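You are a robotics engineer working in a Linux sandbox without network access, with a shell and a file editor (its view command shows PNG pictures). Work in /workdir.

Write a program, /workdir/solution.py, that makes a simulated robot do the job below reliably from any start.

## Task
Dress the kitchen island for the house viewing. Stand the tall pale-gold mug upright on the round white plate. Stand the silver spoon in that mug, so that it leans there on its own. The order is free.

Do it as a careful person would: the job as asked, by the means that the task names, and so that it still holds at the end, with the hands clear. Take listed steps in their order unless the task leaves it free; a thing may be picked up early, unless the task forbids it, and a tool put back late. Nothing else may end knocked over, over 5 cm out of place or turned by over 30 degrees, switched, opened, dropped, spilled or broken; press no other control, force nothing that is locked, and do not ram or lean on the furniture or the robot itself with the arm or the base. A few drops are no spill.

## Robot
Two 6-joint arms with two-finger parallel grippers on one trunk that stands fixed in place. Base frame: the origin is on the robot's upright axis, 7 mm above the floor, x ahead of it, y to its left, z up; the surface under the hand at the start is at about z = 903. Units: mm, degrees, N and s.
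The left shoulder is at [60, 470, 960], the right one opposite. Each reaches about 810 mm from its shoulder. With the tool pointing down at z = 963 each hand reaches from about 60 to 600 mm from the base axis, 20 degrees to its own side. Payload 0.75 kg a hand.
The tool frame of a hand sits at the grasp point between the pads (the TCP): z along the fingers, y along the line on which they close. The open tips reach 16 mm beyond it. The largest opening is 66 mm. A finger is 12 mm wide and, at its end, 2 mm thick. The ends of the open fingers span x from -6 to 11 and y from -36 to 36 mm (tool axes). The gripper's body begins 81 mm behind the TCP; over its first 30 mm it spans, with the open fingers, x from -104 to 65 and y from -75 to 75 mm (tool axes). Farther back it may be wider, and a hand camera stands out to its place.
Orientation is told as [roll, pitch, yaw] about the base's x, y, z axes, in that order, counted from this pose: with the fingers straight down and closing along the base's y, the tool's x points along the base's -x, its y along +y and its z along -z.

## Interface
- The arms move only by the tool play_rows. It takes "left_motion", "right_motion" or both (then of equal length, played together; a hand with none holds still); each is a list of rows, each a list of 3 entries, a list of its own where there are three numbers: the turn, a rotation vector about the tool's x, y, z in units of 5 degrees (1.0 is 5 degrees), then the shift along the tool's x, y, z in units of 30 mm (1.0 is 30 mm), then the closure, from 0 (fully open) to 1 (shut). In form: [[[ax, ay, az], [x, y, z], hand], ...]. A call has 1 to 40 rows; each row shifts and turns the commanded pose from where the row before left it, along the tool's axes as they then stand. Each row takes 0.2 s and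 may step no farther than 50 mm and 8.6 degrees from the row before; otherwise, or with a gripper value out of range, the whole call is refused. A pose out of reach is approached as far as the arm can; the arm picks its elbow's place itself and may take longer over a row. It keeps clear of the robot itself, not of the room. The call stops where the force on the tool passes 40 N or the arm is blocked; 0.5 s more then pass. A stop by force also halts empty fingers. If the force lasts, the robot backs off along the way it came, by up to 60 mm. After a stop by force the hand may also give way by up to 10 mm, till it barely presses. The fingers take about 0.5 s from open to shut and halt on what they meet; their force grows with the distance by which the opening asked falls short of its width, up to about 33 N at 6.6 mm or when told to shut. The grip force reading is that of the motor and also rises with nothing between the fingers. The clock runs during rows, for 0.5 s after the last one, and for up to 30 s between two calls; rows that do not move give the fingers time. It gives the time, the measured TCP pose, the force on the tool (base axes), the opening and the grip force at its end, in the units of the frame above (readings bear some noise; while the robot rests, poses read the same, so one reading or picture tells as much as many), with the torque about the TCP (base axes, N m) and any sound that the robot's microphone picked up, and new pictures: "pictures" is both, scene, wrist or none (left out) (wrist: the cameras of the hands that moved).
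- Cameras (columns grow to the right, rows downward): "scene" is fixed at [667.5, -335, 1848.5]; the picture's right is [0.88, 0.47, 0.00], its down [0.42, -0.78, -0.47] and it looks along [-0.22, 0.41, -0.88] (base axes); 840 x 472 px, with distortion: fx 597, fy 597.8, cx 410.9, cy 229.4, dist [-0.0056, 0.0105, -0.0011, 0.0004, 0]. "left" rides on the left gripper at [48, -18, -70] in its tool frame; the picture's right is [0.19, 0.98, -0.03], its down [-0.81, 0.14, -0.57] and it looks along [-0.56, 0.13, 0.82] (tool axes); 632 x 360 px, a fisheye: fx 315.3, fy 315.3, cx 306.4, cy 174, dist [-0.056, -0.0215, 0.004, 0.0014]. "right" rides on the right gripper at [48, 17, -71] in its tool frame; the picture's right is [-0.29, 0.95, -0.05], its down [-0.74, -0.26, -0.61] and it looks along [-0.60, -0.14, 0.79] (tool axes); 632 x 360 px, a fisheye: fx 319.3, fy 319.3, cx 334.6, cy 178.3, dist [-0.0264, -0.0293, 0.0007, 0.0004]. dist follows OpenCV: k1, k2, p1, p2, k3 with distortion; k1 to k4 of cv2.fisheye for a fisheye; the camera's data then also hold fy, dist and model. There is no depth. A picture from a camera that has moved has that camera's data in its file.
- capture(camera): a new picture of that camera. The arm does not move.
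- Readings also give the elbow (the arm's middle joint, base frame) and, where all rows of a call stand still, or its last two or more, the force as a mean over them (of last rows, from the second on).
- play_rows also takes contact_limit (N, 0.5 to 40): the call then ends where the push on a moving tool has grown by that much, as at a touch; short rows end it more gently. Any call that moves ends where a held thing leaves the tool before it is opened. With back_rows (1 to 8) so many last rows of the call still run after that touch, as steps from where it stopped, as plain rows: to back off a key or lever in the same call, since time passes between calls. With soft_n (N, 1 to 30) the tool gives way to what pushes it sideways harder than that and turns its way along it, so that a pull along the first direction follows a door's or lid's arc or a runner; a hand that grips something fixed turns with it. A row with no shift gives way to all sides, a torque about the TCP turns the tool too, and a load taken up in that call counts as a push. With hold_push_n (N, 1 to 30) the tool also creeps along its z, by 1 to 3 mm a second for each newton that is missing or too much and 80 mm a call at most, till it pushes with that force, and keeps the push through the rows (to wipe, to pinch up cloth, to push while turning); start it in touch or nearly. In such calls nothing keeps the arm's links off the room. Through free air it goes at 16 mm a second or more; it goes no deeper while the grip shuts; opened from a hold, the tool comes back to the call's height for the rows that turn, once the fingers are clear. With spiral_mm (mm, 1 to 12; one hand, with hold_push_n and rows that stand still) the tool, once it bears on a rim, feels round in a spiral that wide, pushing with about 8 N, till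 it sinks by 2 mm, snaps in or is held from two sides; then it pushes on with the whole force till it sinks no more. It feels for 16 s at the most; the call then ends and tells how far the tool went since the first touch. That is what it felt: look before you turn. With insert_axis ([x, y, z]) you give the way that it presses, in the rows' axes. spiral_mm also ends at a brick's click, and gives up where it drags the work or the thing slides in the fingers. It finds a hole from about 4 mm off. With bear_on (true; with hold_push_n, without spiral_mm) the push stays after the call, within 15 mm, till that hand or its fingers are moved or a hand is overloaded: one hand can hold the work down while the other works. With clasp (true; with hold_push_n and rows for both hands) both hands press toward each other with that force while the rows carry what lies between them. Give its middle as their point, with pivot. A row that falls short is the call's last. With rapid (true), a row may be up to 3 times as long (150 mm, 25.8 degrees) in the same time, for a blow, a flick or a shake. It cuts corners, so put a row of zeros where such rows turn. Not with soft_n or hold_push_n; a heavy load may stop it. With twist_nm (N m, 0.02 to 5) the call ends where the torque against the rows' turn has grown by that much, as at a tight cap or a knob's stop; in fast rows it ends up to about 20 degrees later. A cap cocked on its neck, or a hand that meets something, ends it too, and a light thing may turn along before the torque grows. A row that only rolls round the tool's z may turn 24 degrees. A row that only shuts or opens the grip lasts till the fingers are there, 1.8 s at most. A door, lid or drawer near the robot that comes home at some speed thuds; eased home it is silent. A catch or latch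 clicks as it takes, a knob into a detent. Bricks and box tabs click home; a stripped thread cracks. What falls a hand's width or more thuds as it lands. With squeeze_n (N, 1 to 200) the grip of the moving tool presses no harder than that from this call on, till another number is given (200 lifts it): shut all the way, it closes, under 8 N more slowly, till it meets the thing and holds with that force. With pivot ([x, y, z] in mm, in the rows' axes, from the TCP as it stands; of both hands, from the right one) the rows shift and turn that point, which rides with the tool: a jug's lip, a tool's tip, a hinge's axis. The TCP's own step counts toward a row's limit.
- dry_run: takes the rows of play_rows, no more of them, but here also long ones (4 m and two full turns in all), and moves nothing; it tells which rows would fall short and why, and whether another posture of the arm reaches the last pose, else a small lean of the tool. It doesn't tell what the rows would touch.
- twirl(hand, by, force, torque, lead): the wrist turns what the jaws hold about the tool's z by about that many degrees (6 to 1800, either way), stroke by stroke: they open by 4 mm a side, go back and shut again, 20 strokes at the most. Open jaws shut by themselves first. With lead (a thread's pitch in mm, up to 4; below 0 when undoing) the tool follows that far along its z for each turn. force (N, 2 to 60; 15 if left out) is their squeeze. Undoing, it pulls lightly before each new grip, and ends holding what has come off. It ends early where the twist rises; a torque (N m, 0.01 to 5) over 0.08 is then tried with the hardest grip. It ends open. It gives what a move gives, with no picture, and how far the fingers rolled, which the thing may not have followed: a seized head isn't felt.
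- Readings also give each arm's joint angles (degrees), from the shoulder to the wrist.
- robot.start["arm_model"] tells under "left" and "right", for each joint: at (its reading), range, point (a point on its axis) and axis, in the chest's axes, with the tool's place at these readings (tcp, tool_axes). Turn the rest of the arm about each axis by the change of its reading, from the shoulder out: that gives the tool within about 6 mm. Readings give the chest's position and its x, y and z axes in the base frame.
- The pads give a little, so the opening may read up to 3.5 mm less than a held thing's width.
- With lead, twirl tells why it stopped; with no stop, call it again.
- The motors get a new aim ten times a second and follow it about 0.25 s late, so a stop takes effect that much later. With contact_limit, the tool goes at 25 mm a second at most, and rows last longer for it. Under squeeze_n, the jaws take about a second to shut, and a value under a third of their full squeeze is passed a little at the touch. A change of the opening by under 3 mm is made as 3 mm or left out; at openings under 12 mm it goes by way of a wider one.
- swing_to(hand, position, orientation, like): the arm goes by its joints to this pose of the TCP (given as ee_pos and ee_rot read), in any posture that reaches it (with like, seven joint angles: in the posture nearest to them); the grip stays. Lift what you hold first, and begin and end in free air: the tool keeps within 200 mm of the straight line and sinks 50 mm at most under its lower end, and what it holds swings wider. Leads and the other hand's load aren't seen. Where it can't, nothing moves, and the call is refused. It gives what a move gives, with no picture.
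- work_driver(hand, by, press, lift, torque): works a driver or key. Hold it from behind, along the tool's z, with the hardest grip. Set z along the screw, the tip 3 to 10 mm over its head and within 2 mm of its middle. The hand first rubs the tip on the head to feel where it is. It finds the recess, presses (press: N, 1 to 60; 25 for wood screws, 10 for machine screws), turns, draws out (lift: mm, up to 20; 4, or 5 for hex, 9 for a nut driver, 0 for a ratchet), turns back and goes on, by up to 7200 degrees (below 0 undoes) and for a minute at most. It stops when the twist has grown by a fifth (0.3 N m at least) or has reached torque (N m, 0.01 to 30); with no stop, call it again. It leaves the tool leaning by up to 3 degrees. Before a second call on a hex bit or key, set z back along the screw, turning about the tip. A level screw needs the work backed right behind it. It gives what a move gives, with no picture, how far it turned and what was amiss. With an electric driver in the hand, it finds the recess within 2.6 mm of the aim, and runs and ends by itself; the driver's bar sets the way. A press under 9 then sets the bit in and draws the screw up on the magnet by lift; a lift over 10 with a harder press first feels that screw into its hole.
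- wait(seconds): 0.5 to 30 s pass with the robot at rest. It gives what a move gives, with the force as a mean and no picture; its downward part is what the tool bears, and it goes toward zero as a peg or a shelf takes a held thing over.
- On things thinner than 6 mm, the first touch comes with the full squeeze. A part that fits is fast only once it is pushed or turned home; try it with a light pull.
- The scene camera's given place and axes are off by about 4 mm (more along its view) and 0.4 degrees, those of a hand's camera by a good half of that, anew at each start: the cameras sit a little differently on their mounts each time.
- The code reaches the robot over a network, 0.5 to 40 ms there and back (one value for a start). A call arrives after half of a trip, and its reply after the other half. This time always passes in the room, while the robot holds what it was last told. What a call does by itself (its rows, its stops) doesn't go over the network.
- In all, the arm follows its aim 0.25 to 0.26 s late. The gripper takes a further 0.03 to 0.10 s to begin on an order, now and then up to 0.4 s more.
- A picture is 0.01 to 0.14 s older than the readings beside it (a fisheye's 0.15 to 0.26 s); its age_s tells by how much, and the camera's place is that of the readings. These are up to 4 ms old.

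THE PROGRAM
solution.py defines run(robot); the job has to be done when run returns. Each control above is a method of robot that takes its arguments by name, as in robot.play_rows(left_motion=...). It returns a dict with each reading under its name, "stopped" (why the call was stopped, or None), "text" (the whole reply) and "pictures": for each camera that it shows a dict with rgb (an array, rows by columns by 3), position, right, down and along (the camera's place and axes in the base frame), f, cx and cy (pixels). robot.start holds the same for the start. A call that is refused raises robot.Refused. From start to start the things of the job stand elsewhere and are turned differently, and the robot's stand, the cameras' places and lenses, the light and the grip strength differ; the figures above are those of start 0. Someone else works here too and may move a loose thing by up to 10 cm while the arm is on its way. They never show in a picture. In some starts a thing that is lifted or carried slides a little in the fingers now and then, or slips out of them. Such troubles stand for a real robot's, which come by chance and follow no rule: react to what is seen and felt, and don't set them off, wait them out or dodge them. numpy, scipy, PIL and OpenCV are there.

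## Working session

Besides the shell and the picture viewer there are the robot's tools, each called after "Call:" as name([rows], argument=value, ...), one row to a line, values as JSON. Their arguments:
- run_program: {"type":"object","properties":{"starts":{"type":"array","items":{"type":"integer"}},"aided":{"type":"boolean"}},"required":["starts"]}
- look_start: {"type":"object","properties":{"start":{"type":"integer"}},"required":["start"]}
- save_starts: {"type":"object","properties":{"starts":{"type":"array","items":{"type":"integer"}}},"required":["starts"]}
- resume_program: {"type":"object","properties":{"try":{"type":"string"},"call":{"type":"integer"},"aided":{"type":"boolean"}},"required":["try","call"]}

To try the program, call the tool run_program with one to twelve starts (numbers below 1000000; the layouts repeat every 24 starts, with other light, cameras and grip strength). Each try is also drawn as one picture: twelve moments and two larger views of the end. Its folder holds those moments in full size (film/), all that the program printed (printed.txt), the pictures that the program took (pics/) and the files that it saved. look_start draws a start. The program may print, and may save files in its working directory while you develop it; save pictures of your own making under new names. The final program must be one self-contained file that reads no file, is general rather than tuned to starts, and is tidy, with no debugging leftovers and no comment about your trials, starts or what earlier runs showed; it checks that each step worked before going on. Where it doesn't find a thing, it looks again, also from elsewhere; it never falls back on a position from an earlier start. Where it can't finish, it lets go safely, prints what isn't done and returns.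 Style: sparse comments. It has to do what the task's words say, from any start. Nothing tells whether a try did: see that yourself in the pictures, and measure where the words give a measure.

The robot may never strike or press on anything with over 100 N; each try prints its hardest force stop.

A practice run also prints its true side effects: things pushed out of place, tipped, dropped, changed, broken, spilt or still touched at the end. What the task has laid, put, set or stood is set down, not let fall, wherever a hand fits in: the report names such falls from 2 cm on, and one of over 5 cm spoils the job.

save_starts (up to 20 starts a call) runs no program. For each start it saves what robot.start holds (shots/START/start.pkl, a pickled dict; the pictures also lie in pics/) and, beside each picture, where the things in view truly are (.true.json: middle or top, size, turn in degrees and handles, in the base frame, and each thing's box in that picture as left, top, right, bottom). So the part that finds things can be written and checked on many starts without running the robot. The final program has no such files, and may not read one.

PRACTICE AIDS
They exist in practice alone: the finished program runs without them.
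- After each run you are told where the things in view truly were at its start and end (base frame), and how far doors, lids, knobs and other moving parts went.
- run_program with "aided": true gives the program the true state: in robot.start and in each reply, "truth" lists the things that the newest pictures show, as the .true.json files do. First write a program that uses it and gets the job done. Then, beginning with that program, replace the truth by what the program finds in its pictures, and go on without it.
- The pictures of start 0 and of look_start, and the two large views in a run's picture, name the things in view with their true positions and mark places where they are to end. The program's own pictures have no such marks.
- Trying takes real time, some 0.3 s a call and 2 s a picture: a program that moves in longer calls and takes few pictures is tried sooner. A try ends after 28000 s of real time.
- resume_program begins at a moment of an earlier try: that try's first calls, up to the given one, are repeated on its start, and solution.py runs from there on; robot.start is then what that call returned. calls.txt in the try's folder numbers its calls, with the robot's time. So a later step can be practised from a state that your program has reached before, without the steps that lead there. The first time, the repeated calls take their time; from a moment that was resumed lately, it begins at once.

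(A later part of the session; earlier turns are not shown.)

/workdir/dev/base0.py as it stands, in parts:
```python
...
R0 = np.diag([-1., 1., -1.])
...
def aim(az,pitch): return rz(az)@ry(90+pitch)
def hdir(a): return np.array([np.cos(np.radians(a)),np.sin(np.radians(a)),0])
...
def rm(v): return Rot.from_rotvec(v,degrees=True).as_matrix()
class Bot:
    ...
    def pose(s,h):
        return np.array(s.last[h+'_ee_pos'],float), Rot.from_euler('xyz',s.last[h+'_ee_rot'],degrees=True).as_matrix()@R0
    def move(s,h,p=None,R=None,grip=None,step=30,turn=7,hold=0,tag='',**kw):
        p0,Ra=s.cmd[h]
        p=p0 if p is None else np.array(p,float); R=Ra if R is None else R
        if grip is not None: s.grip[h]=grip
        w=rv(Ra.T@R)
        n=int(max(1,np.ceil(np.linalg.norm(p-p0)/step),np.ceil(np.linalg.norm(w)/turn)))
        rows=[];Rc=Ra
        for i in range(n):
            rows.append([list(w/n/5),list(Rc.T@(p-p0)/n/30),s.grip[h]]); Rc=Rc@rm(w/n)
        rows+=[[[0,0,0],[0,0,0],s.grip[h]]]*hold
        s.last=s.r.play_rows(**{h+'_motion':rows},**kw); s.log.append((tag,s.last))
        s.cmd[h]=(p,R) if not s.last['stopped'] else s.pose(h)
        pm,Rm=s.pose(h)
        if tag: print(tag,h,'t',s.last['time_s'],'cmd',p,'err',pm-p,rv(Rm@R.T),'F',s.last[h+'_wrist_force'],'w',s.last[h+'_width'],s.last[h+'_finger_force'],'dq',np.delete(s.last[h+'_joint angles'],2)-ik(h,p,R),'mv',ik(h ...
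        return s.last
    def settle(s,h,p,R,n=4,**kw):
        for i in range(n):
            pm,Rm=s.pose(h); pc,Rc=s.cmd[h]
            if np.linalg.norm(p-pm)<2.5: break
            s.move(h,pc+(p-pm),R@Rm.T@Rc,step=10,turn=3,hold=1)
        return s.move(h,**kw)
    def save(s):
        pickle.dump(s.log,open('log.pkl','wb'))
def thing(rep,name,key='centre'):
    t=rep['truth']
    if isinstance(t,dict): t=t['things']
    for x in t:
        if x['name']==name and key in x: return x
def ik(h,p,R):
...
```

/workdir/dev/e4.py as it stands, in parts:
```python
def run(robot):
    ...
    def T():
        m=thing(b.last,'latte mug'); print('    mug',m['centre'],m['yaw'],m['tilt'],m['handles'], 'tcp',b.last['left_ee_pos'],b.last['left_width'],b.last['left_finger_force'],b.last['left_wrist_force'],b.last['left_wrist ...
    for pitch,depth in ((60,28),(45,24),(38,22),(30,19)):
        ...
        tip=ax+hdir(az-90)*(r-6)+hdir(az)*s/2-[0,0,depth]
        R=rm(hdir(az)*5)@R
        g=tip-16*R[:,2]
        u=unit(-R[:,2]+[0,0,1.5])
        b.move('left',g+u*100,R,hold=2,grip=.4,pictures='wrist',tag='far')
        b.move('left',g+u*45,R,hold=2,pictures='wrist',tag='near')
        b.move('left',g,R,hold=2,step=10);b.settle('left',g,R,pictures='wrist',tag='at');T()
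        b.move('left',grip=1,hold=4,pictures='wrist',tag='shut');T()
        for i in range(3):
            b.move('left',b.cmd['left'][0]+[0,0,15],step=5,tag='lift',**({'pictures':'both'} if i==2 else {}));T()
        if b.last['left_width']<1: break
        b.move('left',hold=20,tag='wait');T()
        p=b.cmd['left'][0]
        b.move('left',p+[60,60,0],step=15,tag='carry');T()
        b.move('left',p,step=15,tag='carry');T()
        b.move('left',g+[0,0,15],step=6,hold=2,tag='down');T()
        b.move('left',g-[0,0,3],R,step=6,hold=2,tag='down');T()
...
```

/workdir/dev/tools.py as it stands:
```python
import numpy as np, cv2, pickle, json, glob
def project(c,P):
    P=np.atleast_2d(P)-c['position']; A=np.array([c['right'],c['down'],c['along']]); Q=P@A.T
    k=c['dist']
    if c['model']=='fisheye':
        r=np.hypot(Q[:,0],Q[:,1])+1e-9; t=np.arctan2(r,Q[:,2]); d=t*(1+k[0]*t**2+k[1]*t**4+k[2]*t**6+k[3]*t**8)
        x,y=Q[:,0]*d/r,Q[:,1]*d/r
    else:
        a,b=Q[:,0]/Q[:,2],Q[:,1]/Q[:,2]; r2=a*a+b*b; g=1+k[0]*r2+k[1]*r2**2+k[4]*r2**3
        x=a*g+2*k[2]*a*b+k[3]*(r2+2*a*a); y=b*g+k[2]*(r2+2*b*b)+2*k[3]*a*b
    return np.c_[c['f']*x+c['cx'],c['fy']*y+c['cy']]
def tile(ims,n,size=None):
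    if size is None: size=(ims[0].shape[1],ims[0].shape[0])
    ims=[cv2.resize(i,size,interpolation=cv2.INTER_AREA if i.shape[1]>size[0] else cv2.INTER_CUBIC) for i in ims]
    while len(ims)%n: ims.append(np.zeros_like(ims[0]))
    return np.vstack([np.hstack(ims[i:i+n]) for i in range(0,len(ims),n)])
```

```bash
cd /workdir && grep "   mug" runs/007_start0/printed.txt | sed 's/\.0\b//g' | head -33; python3 -c "
import sys;sys.path.insert(0,'dev')
from tools import *
from base0 import *
for n in (0,18):
  L=pickle.load(open(f'runs/007_start{n}/log.pkl','rb'))
  for i,(tag,r) in enumerate(L):
    m=thing(r,'latte mug')
    if r['stopped'] or (n==18 and i<7): print(n,i,tag,r['left_ee_pos'],r['left_joint angles'],r['left_wrist_force'],m['centre'],m['tilt'],r['stopped'])
"
```

```text
    mug pitch 60
    mug [504, 277, 981] 91 0 [[503, 336, 998]] tcp [490, 222, 1042.9] 40 0 [8, -4.6, 1.3] [0.13, 0.32, 0.1] at
    mug [501, 280, 982] 95 2 [[495, 339, 998]] tcp [488.5, 221.2, 1042.9] 7.2 32.6 [-2, 1.5, 0.5] [-0.1, 0.12, 0] shut
    mug [500, 281, 993] 95 1 [[494, 339, 1010]] tcp [488, 221.6, 1054.1] 7.3 33.4 [-8.7, 5.2, -12.6] [-0.29, -0.26, -0.04] lift
    mug [500, 281, 1008] 95 1 [[494, 339, 1024]] tcp [488.3, 221.1, 1068.4] 7.3 32.5 [-8.7, 4.8, -12.7] [-0.3, -0.27, -0.05] lift
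    mug [501, 280, 1025] 95 2 [[495, 338, 1041]] tcp [488.3, 220.7, 1085.4] 7.3 33.4 [-10.7, 6.8, -13.7] [-0.29, -0.27, -0.03] lift
    mug [501, 279, 1025] 95 2 [[495, 338, 1041]] tcp [488.6, 220.7, 1086.4] 7.3 32.7 [-10.7, 7.9, -13] [-0.23, -0.23, 0.01] wait
    mug [559, 337, 1030] 95 3 [[553, 395, 1045]] tcp [546.6, 280.1, 1092.3] 7.3 32.9 [-18.3, 6.9, -13.9] [-0.25, -0.27, -0.01] carry
    mug [503, 277, 1015] 95 1 [[498, 336, 1031]] tcp [492.3, 218.3, 1076.2] 7.3 33.6 [17.5, -11.2, 2.2] [-0.08, 0.3, 0.02] carry
    mug [501, 278, 982] 95 2 [[496, 336, 997]] tcp [489.4, 219.2, 1043.2] 7.3 32.8 [12.1, -10.1, 6.6] [0.38, 0.89, 0.22] down
    mug [500, 277, 982] 95 3 [[494, 336, 998]] tcp [486.8, 218.4, 1043.1] 7.2 33.1 [6.1, -6.7, 16.3] [0.34, 1.17, 0.27] down
    mug [504, 276, 981] 93 0 [[501, 335, 998]] tcp [487.7, 221.7, 1040] 39.2 0.1 [2.9, -2.8, 5.2] [-0.04, 0.12, 0.03] open
    mug [504, 276, 981] 93 0 [[501, 335, 998]] tcp [472.4, 227, 1119] 39.2 0.2 [0.6, 1.2, -7.8] [-0.11, -0.24, -0.01] back
    mug pitch 45
    mug [504, 276, 981] 93 0 [[501, 335, 998]] tcp [491.3, 219.5, 1048.6] 39 0.1 [-12.9, 4.1, 3.8] [0.38, 0.04, 0.11] at
    mug [501, 282, 982] 103 3 [[487, 339, 998]] tcp [493.3, 221.6, 1050] 10 33.4 [-6.8, 1.5, 9.9] [0.47, 0.62, 0.15] shut
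    mug [502, 282, 982] 100 2 [[491, 340, 997]] tcp [492.3, 222.1, 1050.3] 9.1 33.4 [-10.7, 6.8, -8] [-0.29, -0.27, -0.12] lift
    mug [500, 283, 990] 100 1 [[490, 341, 1006]] tcp [492.7, 222.9, 1058.7] 9.1 32.7 [-11.9, 6, -11] [-0.27, -0.25, -0.09] lift
    mug [501, 283, 1002] 100 1 [[491, 340, 1019]] tcp [493.9, 222.5, 1070.6] 9.1 32.4 [-9.4, 5.3, -11.6] [-0.34, -0.28, -0.06] lift
    mug [501, 283, 1003] 100 1 [[491, 340, 1019]] tcp [493.9, 222.5, 1070.8] 9.1 33.2 [-9.7, 5.2, -12.1] [-0.3, -0.28, -0.04] wait
    mug [560, 339, 1008] 100 2 [[550, 397, 1023]] tcp [552.2, 281.9, 1076.8] 9.1 32.8 [-16.9, 4.2, -10.5] [-0.27, -0.3, 0.02] carry
    mug [506, 281, 996] 100 1 [[496, 339, 1013]] tcp [499.3, 220.6, 1064.5] 9 32.9 [15.8, -9, -2] [-0.44, -0.17, -0.08] carry
    mug [500, 281, 982] 100 1 [[489, 339, 998]] tcp [491.8, 220.5, 1049.4] 9 32.9 [10, -6.7, 7.3] [0.52, 1.03, 0.28] down
    mug [502, 280, 983] 99 4 [[492, 338, 999]] tcp [489.9, 219, 1049.7] 9 32.8 [2.1, -3.9, 17.6] [0.78, 1.67, 0.39] down
    mug [506, 285, 982] 98 4 [[497, 344, 995]] tcp [491, 217.8, 1050.6] 39.8 0 [2.5, -5.6, 12.8] [0.44, 0.49, 0.2] open
    mug [508, 280, 982] 97 0 [[501, 338, 998]] tcp [464.9, 228.2, 1121.8] 40 0.1 [1, 0.1, -7.8] [-0.07, -0.21, -0.04] back
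    mug pitch 38
    mug [508, 279, 981] 98 0 [[500, 337, 998]] tcp [498.5, 224, 1054.3] 39.8 0 [-15.9, 6, 22.6] [1.02, 0.83, 0.49] at
    mug [504, 284, 982] 110 3 [[483, 339, 998]] tcp [500, 223.8, 1054.4] 11.4 32.8 [-14.4, 7, 18.1] [0.88, 0.96, 0.15] shut
    mug [506, 283, 982] 109 2 [[486, 338, 999]] tcp [501.4, 222.6, 1054] 11 33.5 [-7.8, 4.2, 7.7] [-0.09, -0.02, -0.03] lift
    mug [508, 284, 982] 105 2 [[492, 340, 998]] tcp [499.9, 223.4, 1054.7] 9.8 33.4 [-9.3, 5.6, -0.9] [-0.21, -0.34, -0.11] lift
    mug [507, 284, 982] 103 3 [[494, 342, 997]] tcp [498, 225.6, 1057] 9 33.3 [-13.3, 8.2, -9.4] [-0.29, -0.26, -0.11] lift
    mug [507, 284, 982] 103 3 [[494, 342, 996]] tcp [498, 225.6, 1057] 8.9 33.3 [-12.8, 7.8, -9.5] [-0.29, -0.3, -0.12] wait
0 61  [530.0, 232.6, 1064.0] [29.0, 1.7, 0.0, 107.8, -32.7, 10.6, 28.8] [-3.1, 2.1, -0.2] [539.0, 289.0, 982.0] 2 stopped in row 3 (left hand): the force on the tool passed its limit at 40 N (the readings are from after the stop); the commanded pose is now the measured one
18 0 start [370.9, 662.6, 1094.0] [-31.8, 3.1, 0.0, 79.7, -0.1, 99.4, -31.8] [-0.5, 0.0, -0.3] [528.0, 58.0, 975.0] 0 None
18 1 far [482.3, 71.2, 1118.1] [48.6, 42.8, 0.0, 15.8, -15.5, 98.2, 18.8] [-8.7, 11.7, -6.1] [528.0, 58.0, 975.0] 0 None
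18 2 near [489.0, 64.1, 1061.7] [48.5, 35.0, 0.0, 42.1, -15.5, 80.4, 23.3] [18.4, -22.8, 15.5] [527.0, 58.0, 975.0] 0 None
18 3  [491.7, 59.9, 1061.8] [48.5, 31.3, 0.0, 49.8, -15.8, 71.7, 25.3] [7.7, -15.0, 35.9] [528.0, 55.0, 976.0] 2 None
18 4  [505.1, 31.5, 1048.6] [49.6, 41.1, 0.0, 35.0, -16.4, 76.9, 24.3] [23.8, -29.1, 11.2] [540.0, 45.0, 981.0] 14 stopped in row 6 (left hand): the force on the tool passed its limit at 40 N (the readings are from after the stop); the commanded pose is now the measured one
18 5  [504.4, 32.7, 1050.2] [49.6, 40.9, 0.0, 35.1, -16.5, 77.1, 24.2] [-17.4, 21.3, -12.4] [566.0, 123.0, 952.0] 74 stopped in row 2 (left hand): the force on the tool passed its limit at 40 N (the readings are from after the stop); the commanded pose is now the measured one
18 6  [513.6, 17.0, 1038.8] [50.0, 52.6, 0.0, 14.8, -16.2, 85.8, 21.6] [-8.1, 9.8, -1.8] [593.0, 119.0, 931.0] 85 None
```

```bash
cd /workdir && sed -i 's/for pitch,depth in .*/for pitch,depth in ((60,28),(50,24),(45,19),(40,16)):/; s/for i in range(3):/for i in range(4):/; s/if i==2/if i==3/' dev/e4.py && sed -i "/hold=20/d" dev/e4.py && cat dev/base0.py dev/e4.py | sed "s/if tag: print(tag,h/if 0: print(tag,h/; s/,m\['handles'\], 'tcp'/,'tcp'/; s/,b.last\['left_wrist_torque'\]//" > solution.py
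```

```text
(no output)
```

Call:
run_program(starts=[19,7,9], aided=true)

```text
start 19: the program ran to its end; ended at 45 s after 30 calls; force stops 0; side effects: none; picture: runs/008_start19/film.png
truly, at the start (base frame, mm): latte mug middle [501.0, 146.0, 988.0], turned 88.0 degrees; side plate top [657.0, -130.0, 917.0], turned -21.0 degrees; spoon middle [488.0, -241.0, 920.0], turned 88.0 degrees; side plate middle [657.0, -130.0, 921.0], turned -21.0 degrees
truly, at the end (base frame, mm): latte mug middle [525.0, 213.0, 988.0], turned 78.0 degrees; side plate top [657.0, -130.0, 917.0], turned -21.0 degrees; spoon middle [488.0, -241.0, 920.0], turned 88.0 degrees; gold mug top [521.0, 196.0, 918.0], turned 78.0 degrees; side plate middle [657.0, -130.0, 921.0], turned -21.0 degrees
    mug pitch 60
    mug [501.0, 146.0, 988.0] 88.0 0 tcp [485.6, 92.4, 1050.0] 40.0 0.1 [14.3, -14.8, 2.9] at
    mug [501.0, 151.0, 989.0] 93.0 3 tcp [485.4, 92.0, 1050.9] 6.9 22.1 [9.8, -10.9, -0.5] shut
    mug [500.0, 153.0, 1003.0] 93.0 3 tcp [484.1, 93.0, 1065.1] 6.9 22.1 [-6.5, 7.5, -12.3] lift
    mug [499.0, 153.0, 1024.0] 93.0 4 tcp [483.3, 93.7, 1087.2] 6.9 21.9 [-11.2, 13.2, -13.7] lift
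    mug [506.0, 149.0, 1043.0] 89.0 10 tcp [482.8, 94.4, 1109.0] 6.0 21.9 [-18.9, 18.9, -15.8] lift
    mug [506.0, 148.0, 1058.0] 89.0 10 tcp [483.3, 93.6, 1123.9] 6.0 22.1 [-18.1, 20.7, -18.6] lift
    mug [564.0, 205.0, 1058.0] 88.0 10 tcp [542.4, 152.6, 1125.2] 5.9 21.8 [-22.2, 16.0, -19.1] carry
    mug [509.0, 142.0, 1040.0] 88.0 8 tcp [487.1, 86.7, 1106.0] 5.9 22.1 [16.5, -17.5, 3.8] carry
    mug [508.0, 142.0, 990.0] 85.0 8 tcp [482.2, 85.6, 1052.9] 5.1 21.7 [11.0, -16.4, 12.0] down
    mug [507.0, 142.0, 990.0] 85.0 9 tcp [480.9, 85.5, 1052.4] 5.2 22.2 [-5.7, 4.1, 2.7] down
    mug [515.0, 137.0, 988.0] 78.0 2 tcp [480.7, 85.1, 1052.7] 39.3 0.1 [-2.2, 2.8, -0.2] open
    mug [517.0, 135.0, 988.0] 78.0 0 tcp [464.7, 95.9, 1141.2] 39.3 0.1 [-15.3, 18.4, -14.4] back
    mug pitch 50
    mug [525.0, 213.0, 988.0] 78.0 0 tcp [499.5, 81.5, 1049.2] 39.3 0.0 [-4.7, 6.9, -6.0] at
    mug [525.0, 213.0, 988.0] 78.0 0 tcp [499.7, 81.5, 1049.4] 0.0 16.3 [2.7, -2.0, -1.3] shut
    mug [525.0, 213.0, 988.0] 78.0 0 tcp [500.4, 80.6, 1064.2] 0.0 15.8 [-6.0, 7.2, -6.7] lift
    mug [525.0, 213.0, 988.0] 78.0 0 tcp [499.6, 80.4, 1081.5] 0.0 16.8 [-6.8, 9.5, -8.8] lift
    mug [525.0, 213.0, 988.0] 78.0 0 tcp [499.3, 80.7, 1101.8] 0.0 16.3 [-11.0, 12.7, -9.7] lift
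    mug [525.0, 213.0, 988.0] 78.0 0 tcp [498.4, 81.4, 1121.5] 0.0 15.9 [-14.8, 17.5, -11.2] lift

start 7: the program ran to its end; ended at 41 s after 28 calls; force stops 0; side effects: none; picture: runs/008_start7/film.png
truly, at the start (base frame, mm): latte mug middle [490.0, 200.0, 986.0], turned 93.0 degrees; side plate top [660.0, 70.0, 914.0], turned 95.0 degrees; spoon middle [513.0, -187.0, 916.0], turned 93.0 degrees
truly, at the end (base frame, mm): latte mug middle [544.0, 286.0, 986.0], turned 86.0 degrees; side plate top [660.0, 70.0, 914.0], turned 95.0 degrees; spoon middle [513.0, -187.0, 916.0], turned 93.0 degrees; gold mug top [543.0, 268.0, 914.0], turned 86.0 degrees; side plate middle [660.0, 70.0, 918.0], turned 95.0 degrees
    mug pitch 60
    mug [490.0, 200.0, 986.0] 93.0 0 tcp [474.7, 143.2, 1048.7] 40.0 0.0 [5.5, -6.3, 2.9] at
    mug [496.0, 201.0, 991.0] 88.0 6 tcp [474.2, 142.7, 1048.6] 7.1 33.0 [2.5, -2.2, 0.8] shut
    mug [494.0, 204.0, 1000.0] 89.0 6 tcp [472.4, 144.4, 1056.7] 7.1 32.7 [-12.9, 11.3, -14.2] lift
    mug [493.0, 204.0, 1016.0] 89.0 6 tcp [472.5, 144.8, 1073.0] 7.1 32.7 [-12.8, 12.2, -13.5] lift
    mug [493.0, 205.0, 1034.0] 89.0 6 tcp [472.2, 145.0, 1091.6] 7.1 33.4 [-15.8, 14.9, -16.5] lift
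    mug [493.0, 204.0, 1050.0] 90.0 6 tcp [472.5, 144.8, 1107.4] 7.1 32.8 [-16.4, 16.3, -16.2] lift
    mug [550.0, 262.0, 1049.0] 89.0 5 tcp [531.1, 202.5, 1108.0] 7.1 32.7 [-20.7, 13.1, -17.0] carry
    mug [499.0, 197.0, 1034.0] 89.0 6 tcp [478.7, 137.3, 1091.2] 7.1 32.7 [19.6, -16.4, 2.8] carry
    mug [496.0, 200.0, 990.0] 88.0 6 tcp [474.1, 141.3, 1047.4] 7.1 33.1 [13.8, -13.5, 8.7] down
    mug [495.0, 200.0, 991.0] 88.0 7 tcp [472.3, 140.7, 1046.6] 7.1 33.4 [7.1, -10.5, 16.0] down
    mug [500.0, 208.0, 986.0] 88.0 0 tcp [475.1, 143.7, 1045.0] 39.2 0.2 [4.2, -4.6, 8.3] open
    mug [501.0, 208.0, 986.0] 87.0 0 tcp [456.1, 145.9, 1127.5] 39.1 0.0 [-3.8, 5.4, -10.0] back
    mug pitch 50
    mug [544.0, 286.0, 986.0] 86.0 0 tcp [483.5, 151.2, 1053.0] 39.1 0.1 [2.2, -3.0, 7.9] at
    mug [544.0, 286.0, 986.0] 86.0 0 tcp [483.6, 151.1, 1052.6] 0.0 24.9 [0.4, -2.5, 7.2] shut
    mug [544.0, 286.0, 986.0] 86.0 0 tcp [483.0, 152.7, 1057.6] 0.0 24.7 [-11.1, 10.4, -7.9] lift
    mug [544.0, 286.0, 986.0] 86.0 0 tcp [484.2, 153.1, 1070.8] 0.0 24.6 [-10.6, 10.0, -8.2] lift
    mug [544.0, 286.0, 986.0] 86.0 0 tcp [484.3, 152.7, 1085.0] 0.0 24.9 [-9.1, 8.5, -9.5] lift
    mug [544.0, 286.0, 986.0] 86.0 0 tcp [484.6, 152.9, 1101.5] 0.0 24.8 [-10.6, 10.1, -9.7] lift

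start 9: the program ran to its end; ended at 103 s after 68 calls; force stops 0; side effects: none; picture: runs/008_start9/film.png
truly, at the start (base frame, mm): latte mug middle [502.0, 176.0, 987.0], turned 90.0 degrees; side plate top [670.0, -54.0, 916.0], turned -157.0 degrees; spoon middle [499.0, -212.0, 918.0], turned 90.0 degrees
truly, at the end (base frame, mm): latte mug middle [567.0, 158.0, 987.0], turned 51.0 degrees; side plate top [670.0, -54.0, 916.0], turned -157.0 degrees; spoon middle [499.0, -212.0, 918.0], turned 90.0 degrees; gold mug top [556.0, 144.0, 916.0], turned 51.0 degrees; side plate middle [670.0, -54.0, 920.0], turned -157.0 degrees
.3 [-2.7, 2.6, -1.7] open
    mug [527.0, 170.0, 987.0] 75.0 0 tcp [476.0, 120.7, 1122.0] 39.7 0.1 [1.5, -0.2, -7.2] back
    mug pitch 45
    mug [527.0, 170.0, 987.0] 75.0 0 tcp [507.5, 116.9, 1054.7] 39.7 0.1 [-6.1, 4.4, 0.8] at
    mug [525.0, 171.0, 988.0] 78.0 1 tcp [507.6, 116.7, 1054.7] 8.7 31.1 [-6.8, 3.8, 2.1] shut
    mug [525.0, 171.0, 993.0] 76.0 1 tcp [506.2, 117.0, 1060.1] 8.6 30.9 [-14.5, 13.1, -9.8] lift
    mug [538.0, 172.0, 992.0] 64.0 3 tcp [507.3, 117.3, 1074.0] 5.5 31.3 [-12.4, 12.5, -10.8] lift
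    mug [537.0, 172.0, 1006.0] 64.0 3 tcp [507.4, 117.2, 1089.0] 5.5 31.4 [-13.4, 14.2, -12.6] lift
    mug [539.0, 171.0, 1022.0] 65.0 2 tcp [508.2, 116.3, 1105.1] 5.5 31.4 [-14.1, 13.7, -13.0] lift
    mug [594.0, 230.0, 1020.0] 64.0 3 tcp [566.2, 174.6, 1104.6] 5.5 31.4 [-17.9, 10.1, -10.4] carry
    mug [542.0, 167.0, 1005.0] 64.0 4 tcp [513.2, 110.8, 1088.1] 5.5 31.0 [17.1, -14.2, -0.4] carry
    mug [538.0, 170.0, 989.0] 64.0 3 tcp [506.0, 114.9, 1070.3] 5.5 31.1 [6.5, -9.4, 13.9] down
    mug [538.0, 169.0, 990.0] 63.0 4 tcp [504.8, 113.4, 1070.0] 5.5 31.4 [2.8, -7.4, 21.3] down
    mug [538.0, 174.0, 987.0] 63.0 0 tcp [505.6, 113.8, 1056.0] 39.5 0.1 [0.0, -0.9, 5.4] open
    mug [538.0, 173.0, 987.0] 62.0 0 tcp [481.1, 123.5, 1124.2] 39.5 0.0 [1.1, -1.8, -7.1] back
    mug pitch 40
    mug [538.0, 173.0, 987.0] 62.0 0 tcp [513.7, 120.7, 1057.3] 39.5 0.1 [-12.1, 10.8, -3.9] at
    mug [535.0, 173.0, 988.0] 64.0 1 tcp [514.0, 121.3, 1057.7] 9.1 30.7 [-2.1, 1.1, 4.0] shut
    mug [548.0, 166.0, 993.0] 56.0 7 tcp [514.5, 121.0, 1065.3] 6.8 31.1 [-12.6, 13.7, -9.0] lift
    mug [549.0, 166.0, 1004.0] 56.0 6 tcp [515.0, 120.4, 1076.6] 6.8 31.2 [-11.1, 11.7, -11.3] lift
    mug [549.0, 166.0, 1020.0] 56.0 6 tcp [515.4, 119.7, 1092.4] 6.7 31.0 [-12.1, 12.0, -11.6] lift
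    mug [550.0, 166.0, 1035.0] 57.0 7 tcp [515.9, 119.4, 1108.1] 6.7 30.9 [-13.1, 13.9, -12.3] lift
    mug [605.0, 224.0, 1035.0] 56.0 6 tcp [572.8, 178.0, 1109.9] 6.7 30.8 [-16.5, 10.3, -9.6] carry
    mug [553.0, 161.0, 1020.0] 56.0 5 tcp [520.5, 113.7, 1092.7] 6.7 31.1 [14.0, -13.4, -1.4] carry
    mug [554.0, 162.0, 992.0] 55.0 9 tcp [511.9, 115.8, 1065.6] 4.9 31.1 [9.5, -12.4, 9.4] down
    mug [553.0, 161.0, 992.0] 55.0 10 tcp [510.6, 113.9, 1064.6] 4.9 31.0 [5.7, -11.6, 15.4] down
    mug [561.0, 160.0, 989.0] 52.0 4 tcp [510.1, 113.3, 1064.5] 40.1 0.1 [-4.8, 5.3, -3.6] open
    mug [567.0, 158.0, 987.0] 51.0 0 tcp [486.2, 127.8, 1125.6] 40.1 0.0 [1.5, -0.8, -8.4] back
```

```bash
cd /workdir && grep "   mug" runs/008_start9/printed.txt | sed 's/\.0\b//g' | head -25 | grep -v -E "carry|down|open|back"; python3 -c "
import sys;sys.path.insert(0,'dev')
from tools import *
from base0 import *
L=pickle.load(open('runs/004_start19/log.pkl','rb'))
ims=[]
S=6
for i,h in ((1,'left'),(3,'right')):
  r=L[i][1]; c=r['pictures'][h]; p=np.array(r[h+'_ee_pos']); R=Rot.from_euler('xyz',r[h+'_ee_rot'],degrees=True).as_matrix()@R0
  for y in ((33,) if h=='left' else (-33,)):
    z,x=np.meshgrid(np.arange(-60,30,1/S),np.arange(-40,40,1/S))
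    u=project(c,p+np.c_[x.ravel(),y+0*x.ravel(),z.ravel()]@R.T).reshape(*x.shape,2).astype(np.float32)
    im=cv2.remap((255*(c['rgb'][:,:,::-1]/255.)**.5).astype(np.uint8),u[...,0],u[...,1],cv2.INTER_CUBIC)
    for a in range(-60,30,10): cv2.line(im,((a+60)*S,0),((a+60)*S,2000),(255,0,0),1); cv2.putText(im,str(a),((a+60)*S,12),0,.4,(0,0,255))
    for a in range(-40,40,10): cv2.line(im,(0,(a+40)*S),(2000,(a+40)*S),(255,0,0),1); cv2.putText(im,str(a),(0,(a+40)*S),0,.4,(0,0,255))
    ims.append(im)
cv2.imwrite('pics/a.png',tile(ims,2))
"
```

```text
    mug pitch 60
    mug [502, 176, 987] 90 0 tcp [487.2, 120.4, 1049.4] 40.1 0.2 [-0.4, 0.8, -5] at
    mug [501, 176, 988] 90 1 tcp [486.7, 119, 1049.4] 6.8 31.2 [9, -11.4, 3] shut
    mug [500, 177, 997] 90 1 tcp [485.3, 119.7, 1058.2] 6.7 30.6 [-4.9, 6.3, -12.4] lift
    mug [501, 176, 1019] 90 1 tcp [485.7, 119.5, 1080.9] 6.7 31 [-10.5, 10.7, -13.5] lift
    mug [500, 177, 1040] 90 1 tcp [484.6, 120.5, 1101.9] 6.7 30.7 [-13.9, 15.5, -15] lift
    mug [500, 176, 1056] 90 2 tcp [484.9, 119.8, 1118.4] 6.5 31.3 [-17.9, 16.4, -17.1] lift
    mug pitch 50
    mug [515, 172, 987] 80 0 tcp [497.5, 117.8, 1051.4] 40.1 0.1 [-0.4, -1.4, 6] at
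    mug [513, 172, 988] 83 1 tcp [497.5, 117.7, 1051.5] 8.2 30.9 [0.9, -2.5, 7.6] shut
    mug [518, 172, 993] 78 3 tcp [496.5, 117.7, 1056.2] 7.2 31.2 [-14.4, 14.5, -10.8] lift
    mug [518, 172, 1007] 79 3 tcp [497.3, 117.3, 1070.9] 7.2 30.5 [-14.2, 14.5, -12] lift
    mug [518, 172, 1022] 79 3 tcp [497.5, 117.2, 1086.2] 7.2 31.6 [-14.1, 14.2, -12.7] lift
    mug [522, 171, 1036] 78 5 tcp [497.1, 117.1, 1101.5] 6.7 30.7 [-14.9, 14.7, -12.7] lift
```

View /workdir/pics/a.png

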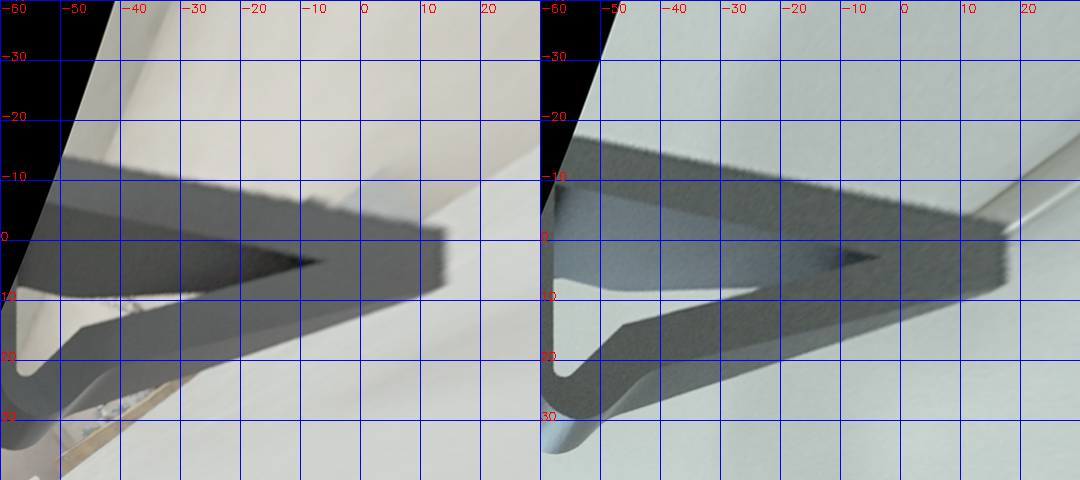

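```bash
cd /workdir && cat > dev/e5.py <<'EOF'
def run(robot):
    b=Bot(robot)
    def T():
        m=thing(b.last,'latte mug'); p,R=b.pose('left'); print('  mug',np.int_(m['centre']),int(m['yaw']),m['tilt'],'bar',R.T@(m['handles'][0]-p),'z',p[2],b.last['left_width'],b.last['left_finger_force'],b.log[-1][0],(b.last['stopped'] or '')[30:60])
    for pitch,depth,hz in ((22,25,88),(22,10,88),(22,-8,88),(35,20,88)):
        print('  mug pitch',pitch,depth)
        for it in range(3):
            m=thing(b.last,'latte mug')
            d=hdir(m['yaw']); ax=np.array(m['centre'])-d*(m['size'][0]-m['size'][1])/2; ax[2]=m['foot_top_z'][0]; k=m['size'][2]/154
            R=aim(m['yaw']-90,pitch)
            bar=ax+k*(d*74+[0,0,hz])
            g=bar+depth*R[:,2]-4*R[:,0]
            u=-R[:,2]
            b.move('left',g+u*110,R,hold=2,grip=.65,tag='far')
            b.settle('left',g+u*(depth+35),R,hold=2,pictures='wrist',tag='near')
            if thing(b.last,'latte mug')['centre']==m['centre']: break
        if m['tilt']>5: break
        b.settle('left',g,R,pictures='wrist',tag='at');T()
        b.move('left',grip=1,hold=4,pictures='wrist',tag='shut');T()
        for i in range(2):
            b.move('left',b.cmd['left'][0]+[0,0,30],step=5,tag='lift',**({'pictures':'both'} if i==1 else {}));T()
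        if b.last['left_width']<1: break
        p=b.cmd['left'][0]
        b.move('left',p+[150,60,0],step=15,tag='carry');T()
        b.move('left',p,step=15,tag='carry');T()
        b.move('left',g+[0,0,15],step=6,hold=2,tag='down');T()
        b.move('left',g-[0,0,3],R,step=6,hold=2,tag='down');T()
        b.move('left',grip=.65,hold=4,tag='open');T()
        b.move('left',g+u*100,step=10,tag='back');T()
    b.save()
EOF
cat dev/base0.py dev/e5.py | sed "s/if tag: print(tag,h/if 0: print(tag,h/" > solution.py
```

```text
(no output)
```

Call:
run_program(starts=[19,0], aided=true)

```text
start 19: the program ran to its end; ended at 116 s after 67 calls; force stops 0; side effects: gold mug tipped; picture: runs/009_start19/film.png
truly, at the start (base frame, mm): latte mug middle [501.0, 146.0, 988.0], turned 88.0 degrees; side plate top [657.0, -130.0, 917.0], turned -21.0 degrees; spoon middle [488.0, -241.0, 920.0], turned 88.0 degrees; side plate middle [657.0, -130.0, 921.0], turned -21.0 degrees
truly, at the end (base frame, mm): latte mug middle [598.0, 199.0, 940.0], turned 101.0 degrees; side plate top [657.0, -130.0, 917.0], turned -21.0 degrees; spoon middle [488.0, -241.0, 920.0], turned 88.0 degrees; gold mug top [533.0, 167.0, 941.0], turned 101.0 degrees; side plate middle [657.0, -130.0, 921.0], turned -21.0 degrees
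g pitch 22 25
  mug [518 148 990] 74 6 bar [-11.8   3.9   2.1] z 994.9 23.5 0.1 at 
  mug [518 153 989] 77 6 bar [-9.9  9.9  0.4] z 994.1 9.8 21.8 shut 
  mug [518 153 992] 76 9 bar [-8.5 10.5  0.8] z 1003.4 8.1 22.1 lift 
  mug [ 518  153 1002] 76 13 bar [-6.3  9.8  0.7] z 1019.1 7.4 22.1 lift 
  mug [ 664  215 1021] 76 12 bar [-2.9  9.4  0.7] z 1040.4 7.4 22.7 carry 
  mug [ 521  153 1009] 76 13 bar [-7.1 10.   0.4] z 1025.3 7.5 21.8 carry 
  mug [517 157 993] 76 9 bar [-8.5  9.2  0.8] z 1006.4 7.5 21.7 down 
  mug [519 158 992] 76 8 bar [-9.6  8.8  0.8] z 1002.4 7.4 22.0 down 
  mug [518 155 993] 75 9 bar [-22.5   6.8  -2.6] z 992.1 22.9 0.0 open 
  mug [495 156 988] 99 0 bar [-6.8 14.  47.9] z 1016.7 23.4 0.2 back 
  mug pitch 22 10
  mug [504 160 988] 85 1 bar [-8.3  3.2  9.7] z 1000.9 23.1 0.0 at 
  mug [504 163 988] 87 1 bar [-6.1  8.3  8.6] z 1001.6 9.8 22.4 shut 
  mug [506 162 991] 89 5 bar [-6.1  8.   8.7] z 1009.7 9.4 21.9 lift 
  mug [ 507  162 1008] 90 9 bar [-5.   8.   8.1] z 1031.3 9.0 22.1 lift 
  mug [ 654  224 1028] 91 7 bar [-2.3  8.2  8.4] z 1052.0 9.0 22.0 carry 
  mug [ 511  161 1014] 91 10 bar [-5.9  8.8  7.9] z 1036.4 8.7 22.4 carry 
  mug [506 168 993] 92 7 bar [-8.3  7.3  7.3] z 1012.0 8.7 21.7 down 
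  mug [510 168 990] 92 4 bar [-9.3  8.1  7.7] z 1004.1 9.0 21.7 down 
  mug [509 168 990] 92 3 bar [-15.8  10.5   6.9] z 996.7 22.8 0.0 open 
  mug [503 170 988] 97 0 bar [-16.3  17.4  93.5] z 1023.9 23.0 0.1 back 
  mug pitch 22 -8
  mug [504 170 988] 94 0 bar [-3.3  1.8  8. ] z 1005.0 23.0 0.0 at 
  mug [504 175 988] 94 1 bar [-2.8  8.3  8.3] z 1004.5 8.8 22.6 shut 
  mug [503 174 990] 93 3 bar [-1.6  8.6  8.8] z 1009.7 8.8 22.3 lift 
  mug [ 504  174 1017] 93 4 bar [-0.1  9.   8.1] z 1037.8 8.8 21.7 lift 
  mug [ 647  236 1034] 93 6 bar [2.6 9.5 8.2] z 1057.4 8.7 21.8 carry 
  mug [ 503  172 1022] 92 7 bar [-0.2  9.6  8.4] z 1043.8 8.7 22.3 carry 
  mug [ 501  176 1000] 92 4 bar [-2.4  8.5  8.5] z 1017.9 8.7 21.3 down 
  mug [503 175 990] 94 5 bar [-4.9  8.   6.3] z 1005.7 7.8 21.9 down 
  mug [503 176 988] 86 1 bar [-6.8  7.3 11.3] z 1003.8 22.6 0.2 open 
  mug [502 177 988] 86 0 bar [-12.7  11.7 106. ] z 1032.5 22.8 0.0 back 
  mug pitch 35 20
  mug [598 199 940] 101 85 bar [21.1 36.2 95.8] z 990.4 22.8 0.1 at 
  mug [598 199 940] 101 85 bar [21.8 37.5 95.7] z 990.8 0.0 16.8 shut 
  mug [598 199 940] 101 85 bar [ 28.   37.9 100.7] z 1000.3 0.0 16.7 lift 
  mug [598 199 940] 101 85 bar [ 52.9  37.9 117.9] z 1030.4 0.0 17.2 lift

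start 0: the program ran to its end; ended at 70 s after 38 calls; force stops 0; side effects: the hand isn't clear of gold mug; picture: runs/009_start0/film.png
truly, at the start (base frame, mm): latte mug middle [504.0, 277.0, 981.0], turned 91.0 degrees; side plate top [704.0, 94.0, 909.0], turned -82.0 degrees; spoon middle [507.0, -110.0, 912.0], turned 91.0 degrees
truly, at the end (base frame, mm): latte mug middle [535.0, 316.0, 981.0], turned 69.0 degrees; side plate top [704.0, 94.0, 909.0], turned -82.0 degrees; spoon middle [507.0, -110.0, 912.0], turned 91.0 degrees; side plate middle [704.0, 94.0, 913.0], turned -82.0 degrees
  mug pitch 22 25
  mug [516 282 984] 80 8 bar [-9.5  6.6 -3.2] z 988.0 23.1 0.6 at 
  mug [517 285 984] 80 9 bar [-6.9 11.4 -2.4] z 990.0 8.5 32.9 shut 
  mug [515 287 986] 80 11 bar [-4.9 11.8 -2.3] z 999.5 7.2 32.5 lift 
  mug [ 515  288 1007] 80 13 bar [-3.9 11.8 -2.3] z 1023.2 7.0 32.7 lift 
  mug [ 662  349 1021] 80 12 bar [-0.9 11.5 -2.4] z 1039.1 7.0 33.2 carry 
  mug [ 521  287 1013] 80 12 bar [-3.1 12.  -2.1] z 1029.0 7.0 33.4 carry 
  mug [514 289 986] 80 9 bar [-5.3 11.8 -2.6] z 999.1 7.0 32.9 down 
  mug [517 292 985] 80 10 bar [-6.4 11.1 -2.8] z 996.2 7.2 33.2 down 
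  mug [516 290 986] 81 9 bar [-17.7   9.3  -6.5] z 986.1 23.0 0.0 open 
  mug [498 289 981] 94 0 bar [-5.1 13.1 59.5] z 1016.0 23.1 0.0 back 
  mug pitch 22 10
  mug [510 299 983] 74 9 bar [-8.3  7.4 22. ] z 994.6 23.1 0.0 at 
  mug [511 301 983] 76 10 bar [-7.2 11.1 21.6] z 995.7 11.6 32.8 shut 
  mug [512 301 986] 78 12 bar [-4.8 11.1 21.8] z 1009.4 9.8 33.0 lift 
  mug [531 305 993] 94 15 bar [-3.6 10.7 22.3] z 1029.6 9.6 32.7 lift 
  mug [ 677  364 1008] 94 13 bar [-1.2 11.  21.3] z 1045.1 9.6 32.3 carry 
  mug [ 535  302 1000] 94 14 bar [-3.6 11.3 22.4] z 1036.5 9.6 32.9 carry 
  mug [531 306 986] 94 7 bar [-6.5 10.9 21.9] z 1012.0 9.1 32.8 down 
  mug [533 308 982] 93 0 bar [-7.1 10.3 22.5] z 1000.3 9.6 33.2 down 
  mug [533 309 981] 93 0 bar [-16.8  16.3  21.6] z 990.0 22.6 0.0 open 
  mug [533 309 981] 93 0 bar [-21.8  17.9 118.5] z 1022.6 22.6 0.1 back 
  mug pitch 22 -8
  mug [534 314 982] 76 1 bar [-6.5  3.9 24.3] z 1001.0 22.7 0.5 at 
  mug [535 316 982] 69 0 bar [-11.4   2.6  29.6] z 999.6 0.0 25.7 shut 
  mug [535 316 981] 69 0 bar [ 3.2  0.5 35.4] z 1015.0 0.0 25.8 lift 
  mug [535 316 981] 69 0 bar [30.7  1.3 47. ] z 1044.9 0.0 25.7 lift
```

```bash
cd /workdir && cat > dev/e6.py <<'EOF'
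def run(robot):
    b=Bot(robot); h='right'
    def T():
        m=thing(b.last,'spoon'); p,R=b.pose(h); c=R.T@(m['centre']-p); a=R.T@(np.array(m['centre'])-m['handles'][0])
        print('  sp',np.int_(m['centre']),m['tilt'],'in tool',c,np.int_(a),'z',p[2],'F',b.last[h+'_wrist_force'][2],b.last[h+'_width'],b.last[h+'_finger_force'],b.log[-1][0],(b.last['stopped'] or '')[30:60])
    for it in range(3):
        sp=thing(b.last,'spoon')
        d=hdir(sp['yaw']); e=np.array(sp['centre'])-d*(sp['size'][0]/2-20); e[2]=sp['foot_top_z'][0]
        R=aim(sp['yaw'],70)
        g=e-R@[5,0,16]
        b.move(h,g+[0,-40,120],R,hold=2,grip=.4,pictures='wrist',tag='far')
        b.move(h,g+[0,0,45],R,hold=2,pictures='wrist',tag='far')
        if thing(b.last,'spoon')['centre']==sp['centre']: break
    print('table',g[2])
    b.move(h,g+[0,0,20],step=6,tag='down');T()
    b.move(h,g-[0,0,30],step=3,contact_limit=5,pictures='wrist',tag='touch');T()
    b.move(h,grip=1,hold=4,pictures='wrist',tag='shut');T()
    b.move(h,g+[0,0,40],step=5,pictures='both',tag='lift');T()
    b.move(h,hold=15,tag='wait');T()
    b.move(h,np.array([520,-200,e[2]+130]),aim(70,30),step=15,turn=4,tag='turn');T()
    b.move(h,np.array([560,-150,e[2]+250]),aim(60,-20),step=15,turn=4,pictures='both',tag='turn');T()
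    b.save()
EOF
python3 - <<'EOF'
s=open('/workdir/dev/e6.py').read()
s=s.replace("aim(70,30)","aim(70,110)").replace("np.array([520,-200,e[2]+130])","np.array([400,-300,e[2]+130])").replace("np.array([560,-150,e[2]+250]),aim(60,-20)","np.array([350,-300,e[2]+200]),aim(90,130)")
open('/workdir/dev/e6.py','w').write(s)
EOF
cat dev/base0.py dev/e6.py | sed "s/if tag: print(tag,h/if 0: print(tag,h/" > solution.py
```

```text
(no output)
```

Call:
run_program(starts=[19,9,8,2], aided=true)

```text
start 19: the program ran to its end; ended at 22 s after 9 calls; force stops 0; side effects: dessert spoon is still touched; picture: runs/010_start19/film.png
truly, at the start (base frame, mm): latte mug middle [501.0, 146.0, 988.0], turned 88.0 degrees; side plate top [657.0, -130.0, 917.0], turned -21.0 degrees; spoon middle [488.0, -241.0, 920.0], turned 88.0 degrees; side plate middle [657.0, -130.0, 921.0], turned -21.0 degrees
truly, at the end (base frame, mm): latte mug middle [501.0, 146.0, 988.0], turned 88.0 degrees; side plate top [657.0, -130.0, 917.0], turned -21.0 degrees; spoon middle [347.0, -293.0, 1012.0], turned 99.0 degrees; side plate middle [657.0, -130.0, 921.0], turned -21.0 degrees
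table 927.7451826492029
  sp [ 488 -241  920] 0 in tool [-61.8   1.4  59.8] [-25   0   8] z 954.2 F 6.9 40.0 0.1 down 
  sp [ 488 -241  920] 0 in tool [-71.6   1.6  33.4] [-25   0   8] z 925.9 F -1.8 39.5 0.0 touch : the force on the tool change
  sp [ 488 -241  920] 0 in tool [-71.6  -2.6  33. ] [-25   0   8] z 926.1 F 0.3 12.1 21.7 shut 
  sp [ 489 -239  933] 11 in tool [-68.   -5.   46.9] [-23  -1  13] z 954.1 F -9.4 12.0 21.9 lift 
  sp [ 489 -239  933] 12 in tool [-67.9  -5.   47.1] [-23  -1  13] z 954.3 F -10.0 12.0 21.7 wait 
  sp [ 412 -247  977] 44 in tool [-73.8   4.6  44.8] [-24   0  11] z 1044.4 F -8.9 12.0 22.5 turn 
  sp [ 347 -293 1012] 84 in tool [-62.4   3.7  68.1] [-20   0  17] z 1104.2 F -6.0 12.0 21.9 turn

start 9: the program ran to its end; ended at 22 s after 9 calls; force stops 0; side effects: dessert spoon is still touched; picture: runs/010_start9/film.png
truly, at the start (base frame, mm): latte mug middle [502.0, 176.0, 987.0], turned 90.0 degrees; side plate top [670.0, -54.0, 916.0], turned -157.0 degrees; spoon middle [499.0, -212.0, 918.0], turned 90.0 degrees
truly, at the end (base frame, mm): latte mug middle [502.0, 176.0, 987.0], turned 90.0 degrees; side plate top [670.0, -54.0, 916.0], turned -157.0 degrees; spoon middle [350.0, -273.0, 1022.0], turned 92.0 degrees; side plate middle [670.0, -54.0, 920.0], turned -157.0 degrees
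table 925.7451826492029
  sp [ 499 -212  918] 0 in tool [-62.9   2.2  59.8] [-25   0   9] z 951.7 F 7.0 40.1 0.1 down 
  sp [ 499 -212  918] 0 in tool [-70.8   2.2  36.4] [-25   0   9] z 926.6 F 1.7 40.1 0.1 touch : the force on the tool change
  sp [ 498 -212  918] 0 in tool [-71.4   0.3  36.3] [-25   0   9] z 926.7 F 0.2 12.0 31.1 shut 
  sp [ 494 -211  929] 9 in tool [-67.8  -0.1  47.5] [-24   0  13] z 950.3 F -8.8 12.0 30.8 lift 
  sp [ 494 -211  929] 10 in tool [-67.7  -0.3  47.8] [-24   0  13] z 950.6 F -9.1 12.0 31.2 wait 
  sp [ 416 -248  973] 42 in tool [-71.3   0.   36.1] [-25   0   9] z 1032.5 F -9.3 12.0 30.9 turn 
  sp [ 350 -273 1022] 68 in tool [-68.9  -0.2  44.9] [-24   0  11] z 1101.2 F -5.8 12.0 31.1 turn

start 8: the program ran to its end; ended at 23 s after 9 calls; force stops 0; side effects: dessert spoon is still touched; picture: runs/010_start8/film.png
truly, at the start (base frame, mm): latte mug middle [486.0, 94.0, 980.0], turned 91.0 degrees; side plate top [681.0, -72.0, 916.0], turned -92.0 degrees; spoon middle [495.0, -292.0, 918.0], turned 91.0 degrees
truly, at the end (base frame, mm): latte mug middle [486.0, 94.0, 980.0], turned 91.0 degrees; side plate top [681.0, -72.0, 916.0], turned -92.0 degrees; spoon middle [346.0, -299.0, 1022.0], turned 119.0 degrees; side plate middle [681.0, -72.0, 920.0], turned -92.0 degrees
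table 926.7451826492029
  sp [ 495 -292  918] 0 in tool [-53.4   1.1  56. ] [-23   0   8] z 951.4 F 6.5 40.0 0.0 down 
  sp [ 495 -292  918] 0 in tool [-62.5  -0.   31.4] [-23   0   8] z 925.1 F -3.3 40.3 0.3 touch : the force on the tool change
  sp [ 495 -292  918] 1 in tool [-62.3  -0.2  31.4] [-23   0   8] z 925.2 F 0.6 10.9 21.4 shut 
  sp [ 494 -291  931] 12 in tool [-57.1  -1.3  44.6] [-20   0  13] z 952.5 F -9.0 10.7 20.8 lift 
  sp [ 494 -291  931] 12 in tool [-57.   -1.3  44.8] [-20   0  13] z 952.8 F -9.5 10.7 21.1 wait 
  sp [ 406 -265  978] 52 in tool [-55.1   4.9  49.6] [-20   1  12] z 1043.3 F -7.5 10.7 20.5 turn 
  sp [ 346 -299 1022] 84 in tool [-49.7   5.2  63.2] [-18   1  16] z 1102.2 F -1.7 10.7 21.3 turn

start 2: the program ran to its end; ended at 23 s after 9 calls; force stops 0; side effects: none; picture: runs/010_start2/film.png
truly, at the start (base frame, mm): latte mug middle [550.0, -1.0, 980.0], turned 90.0 degrees; side plate top [709.0, -213.0, 914.0], turned 72.0 degrees; spoon middle [552.0, -387.0, 916.0], turned 90.0 degrees; gold mug top [550.0, -17.0, 914.0], turned 90.0 degrees; side plate middle [709.0, -213.0, 918.0], turned 72.0 degrees
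truly, at the end (base frame, mm): latte mug middle [550.0, -1.0, 980.0], turned 90.0 degrees; side plate top [709.0, -213.0, 914.0], turned 72.0 degrees; spoon middle [464.0, -310.0, 916.0], turned 72.0 degrees; gold mug top [550.0, -17.0, 914.0], turned 90.0 degrees; side plate middle [709.0, -213.0, 918.0], turned 72.0 degrees
table 924.7451826492029
  sp [ 552 -387  916] 0 in tool [-60.    1.3  49.4] [-24   0   9] z 941.1 F 5.3 40.0 0.1 down 
  sp [ 552 -387  916] 0 in tool [-64.6   0.7  34.4] [-24   0   9] z 925.6 F -2.6 39.7 0.1 touch : the force on the tool change
  sp [ 551 -387  917] 1 in tool [-63.5   0.2  35.9] [-23   0   9] z 928.4 F -3.6 10.9 32.4 shut 
  sp [ 550 -386  929] 11 in tool [-59.    0.3  48.3] [-21   0  12] z 952.9 F -8.2 10.9 33.6 lift 
  sp [ 550 -386  929] 11 in tool [-58.9   0.1  48.5] [-21   0  13] z 953.1 F -7.5 10.9 32.7 wait 
  sp [ 464 -310  916] 4 in tool [-50.  -27.9  87.5] [-24  -1  -5] z 1013.4 F -0.4 0.0 26.1 turn : the held thing left the tool
  sp [ 464 -310  916] 4 in tool [-111.  -115.4  143.9] [-18  -7 -15] z 1099.1 F -8.2 0.0 25.8 turn
```

```bash
cd /workdir && cat > dev/e7.py <<'EOF'
def run(robot):
    b=Bot(robot); rng=np.random.default_rng(1); D=[]
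    for h,s in (('left',1),('right',-1)):
        for c,az,pitch in (((480,330,1180),-10,60),((600,260,1180),-5,30),((700,250,1150),-30,15),((420,420,1130),-80,100)):
            c=np.array(c)*[1,s,1]
            for i in range(14):
                p=c+rng.uniform(-30,30,3); R=rm(rng.uniform(-5,5,3))@aim(az*s,pitch)
                q0=np.delete(b.last[h+'_joint angles'],2); c0=ik(h,*b.cmd[h])
                b.move(h,p,R,step=25 if i==0 else 10,hold=1)
                D.append(np.r_[s,i,q0,c0,np.delete(b.last[h+'_joint angles'],2),ik(h,p,R),ik(h,*b.pose(h)),b.last['stopped'] is not None])
    np.save('lag.npy',D)
EOF
cat dev/base0.py dev/e7.py | sed "s/if tag: print(tag,h/if 0: print(tag,h/" > solution.py
```

```text
(no output)
```

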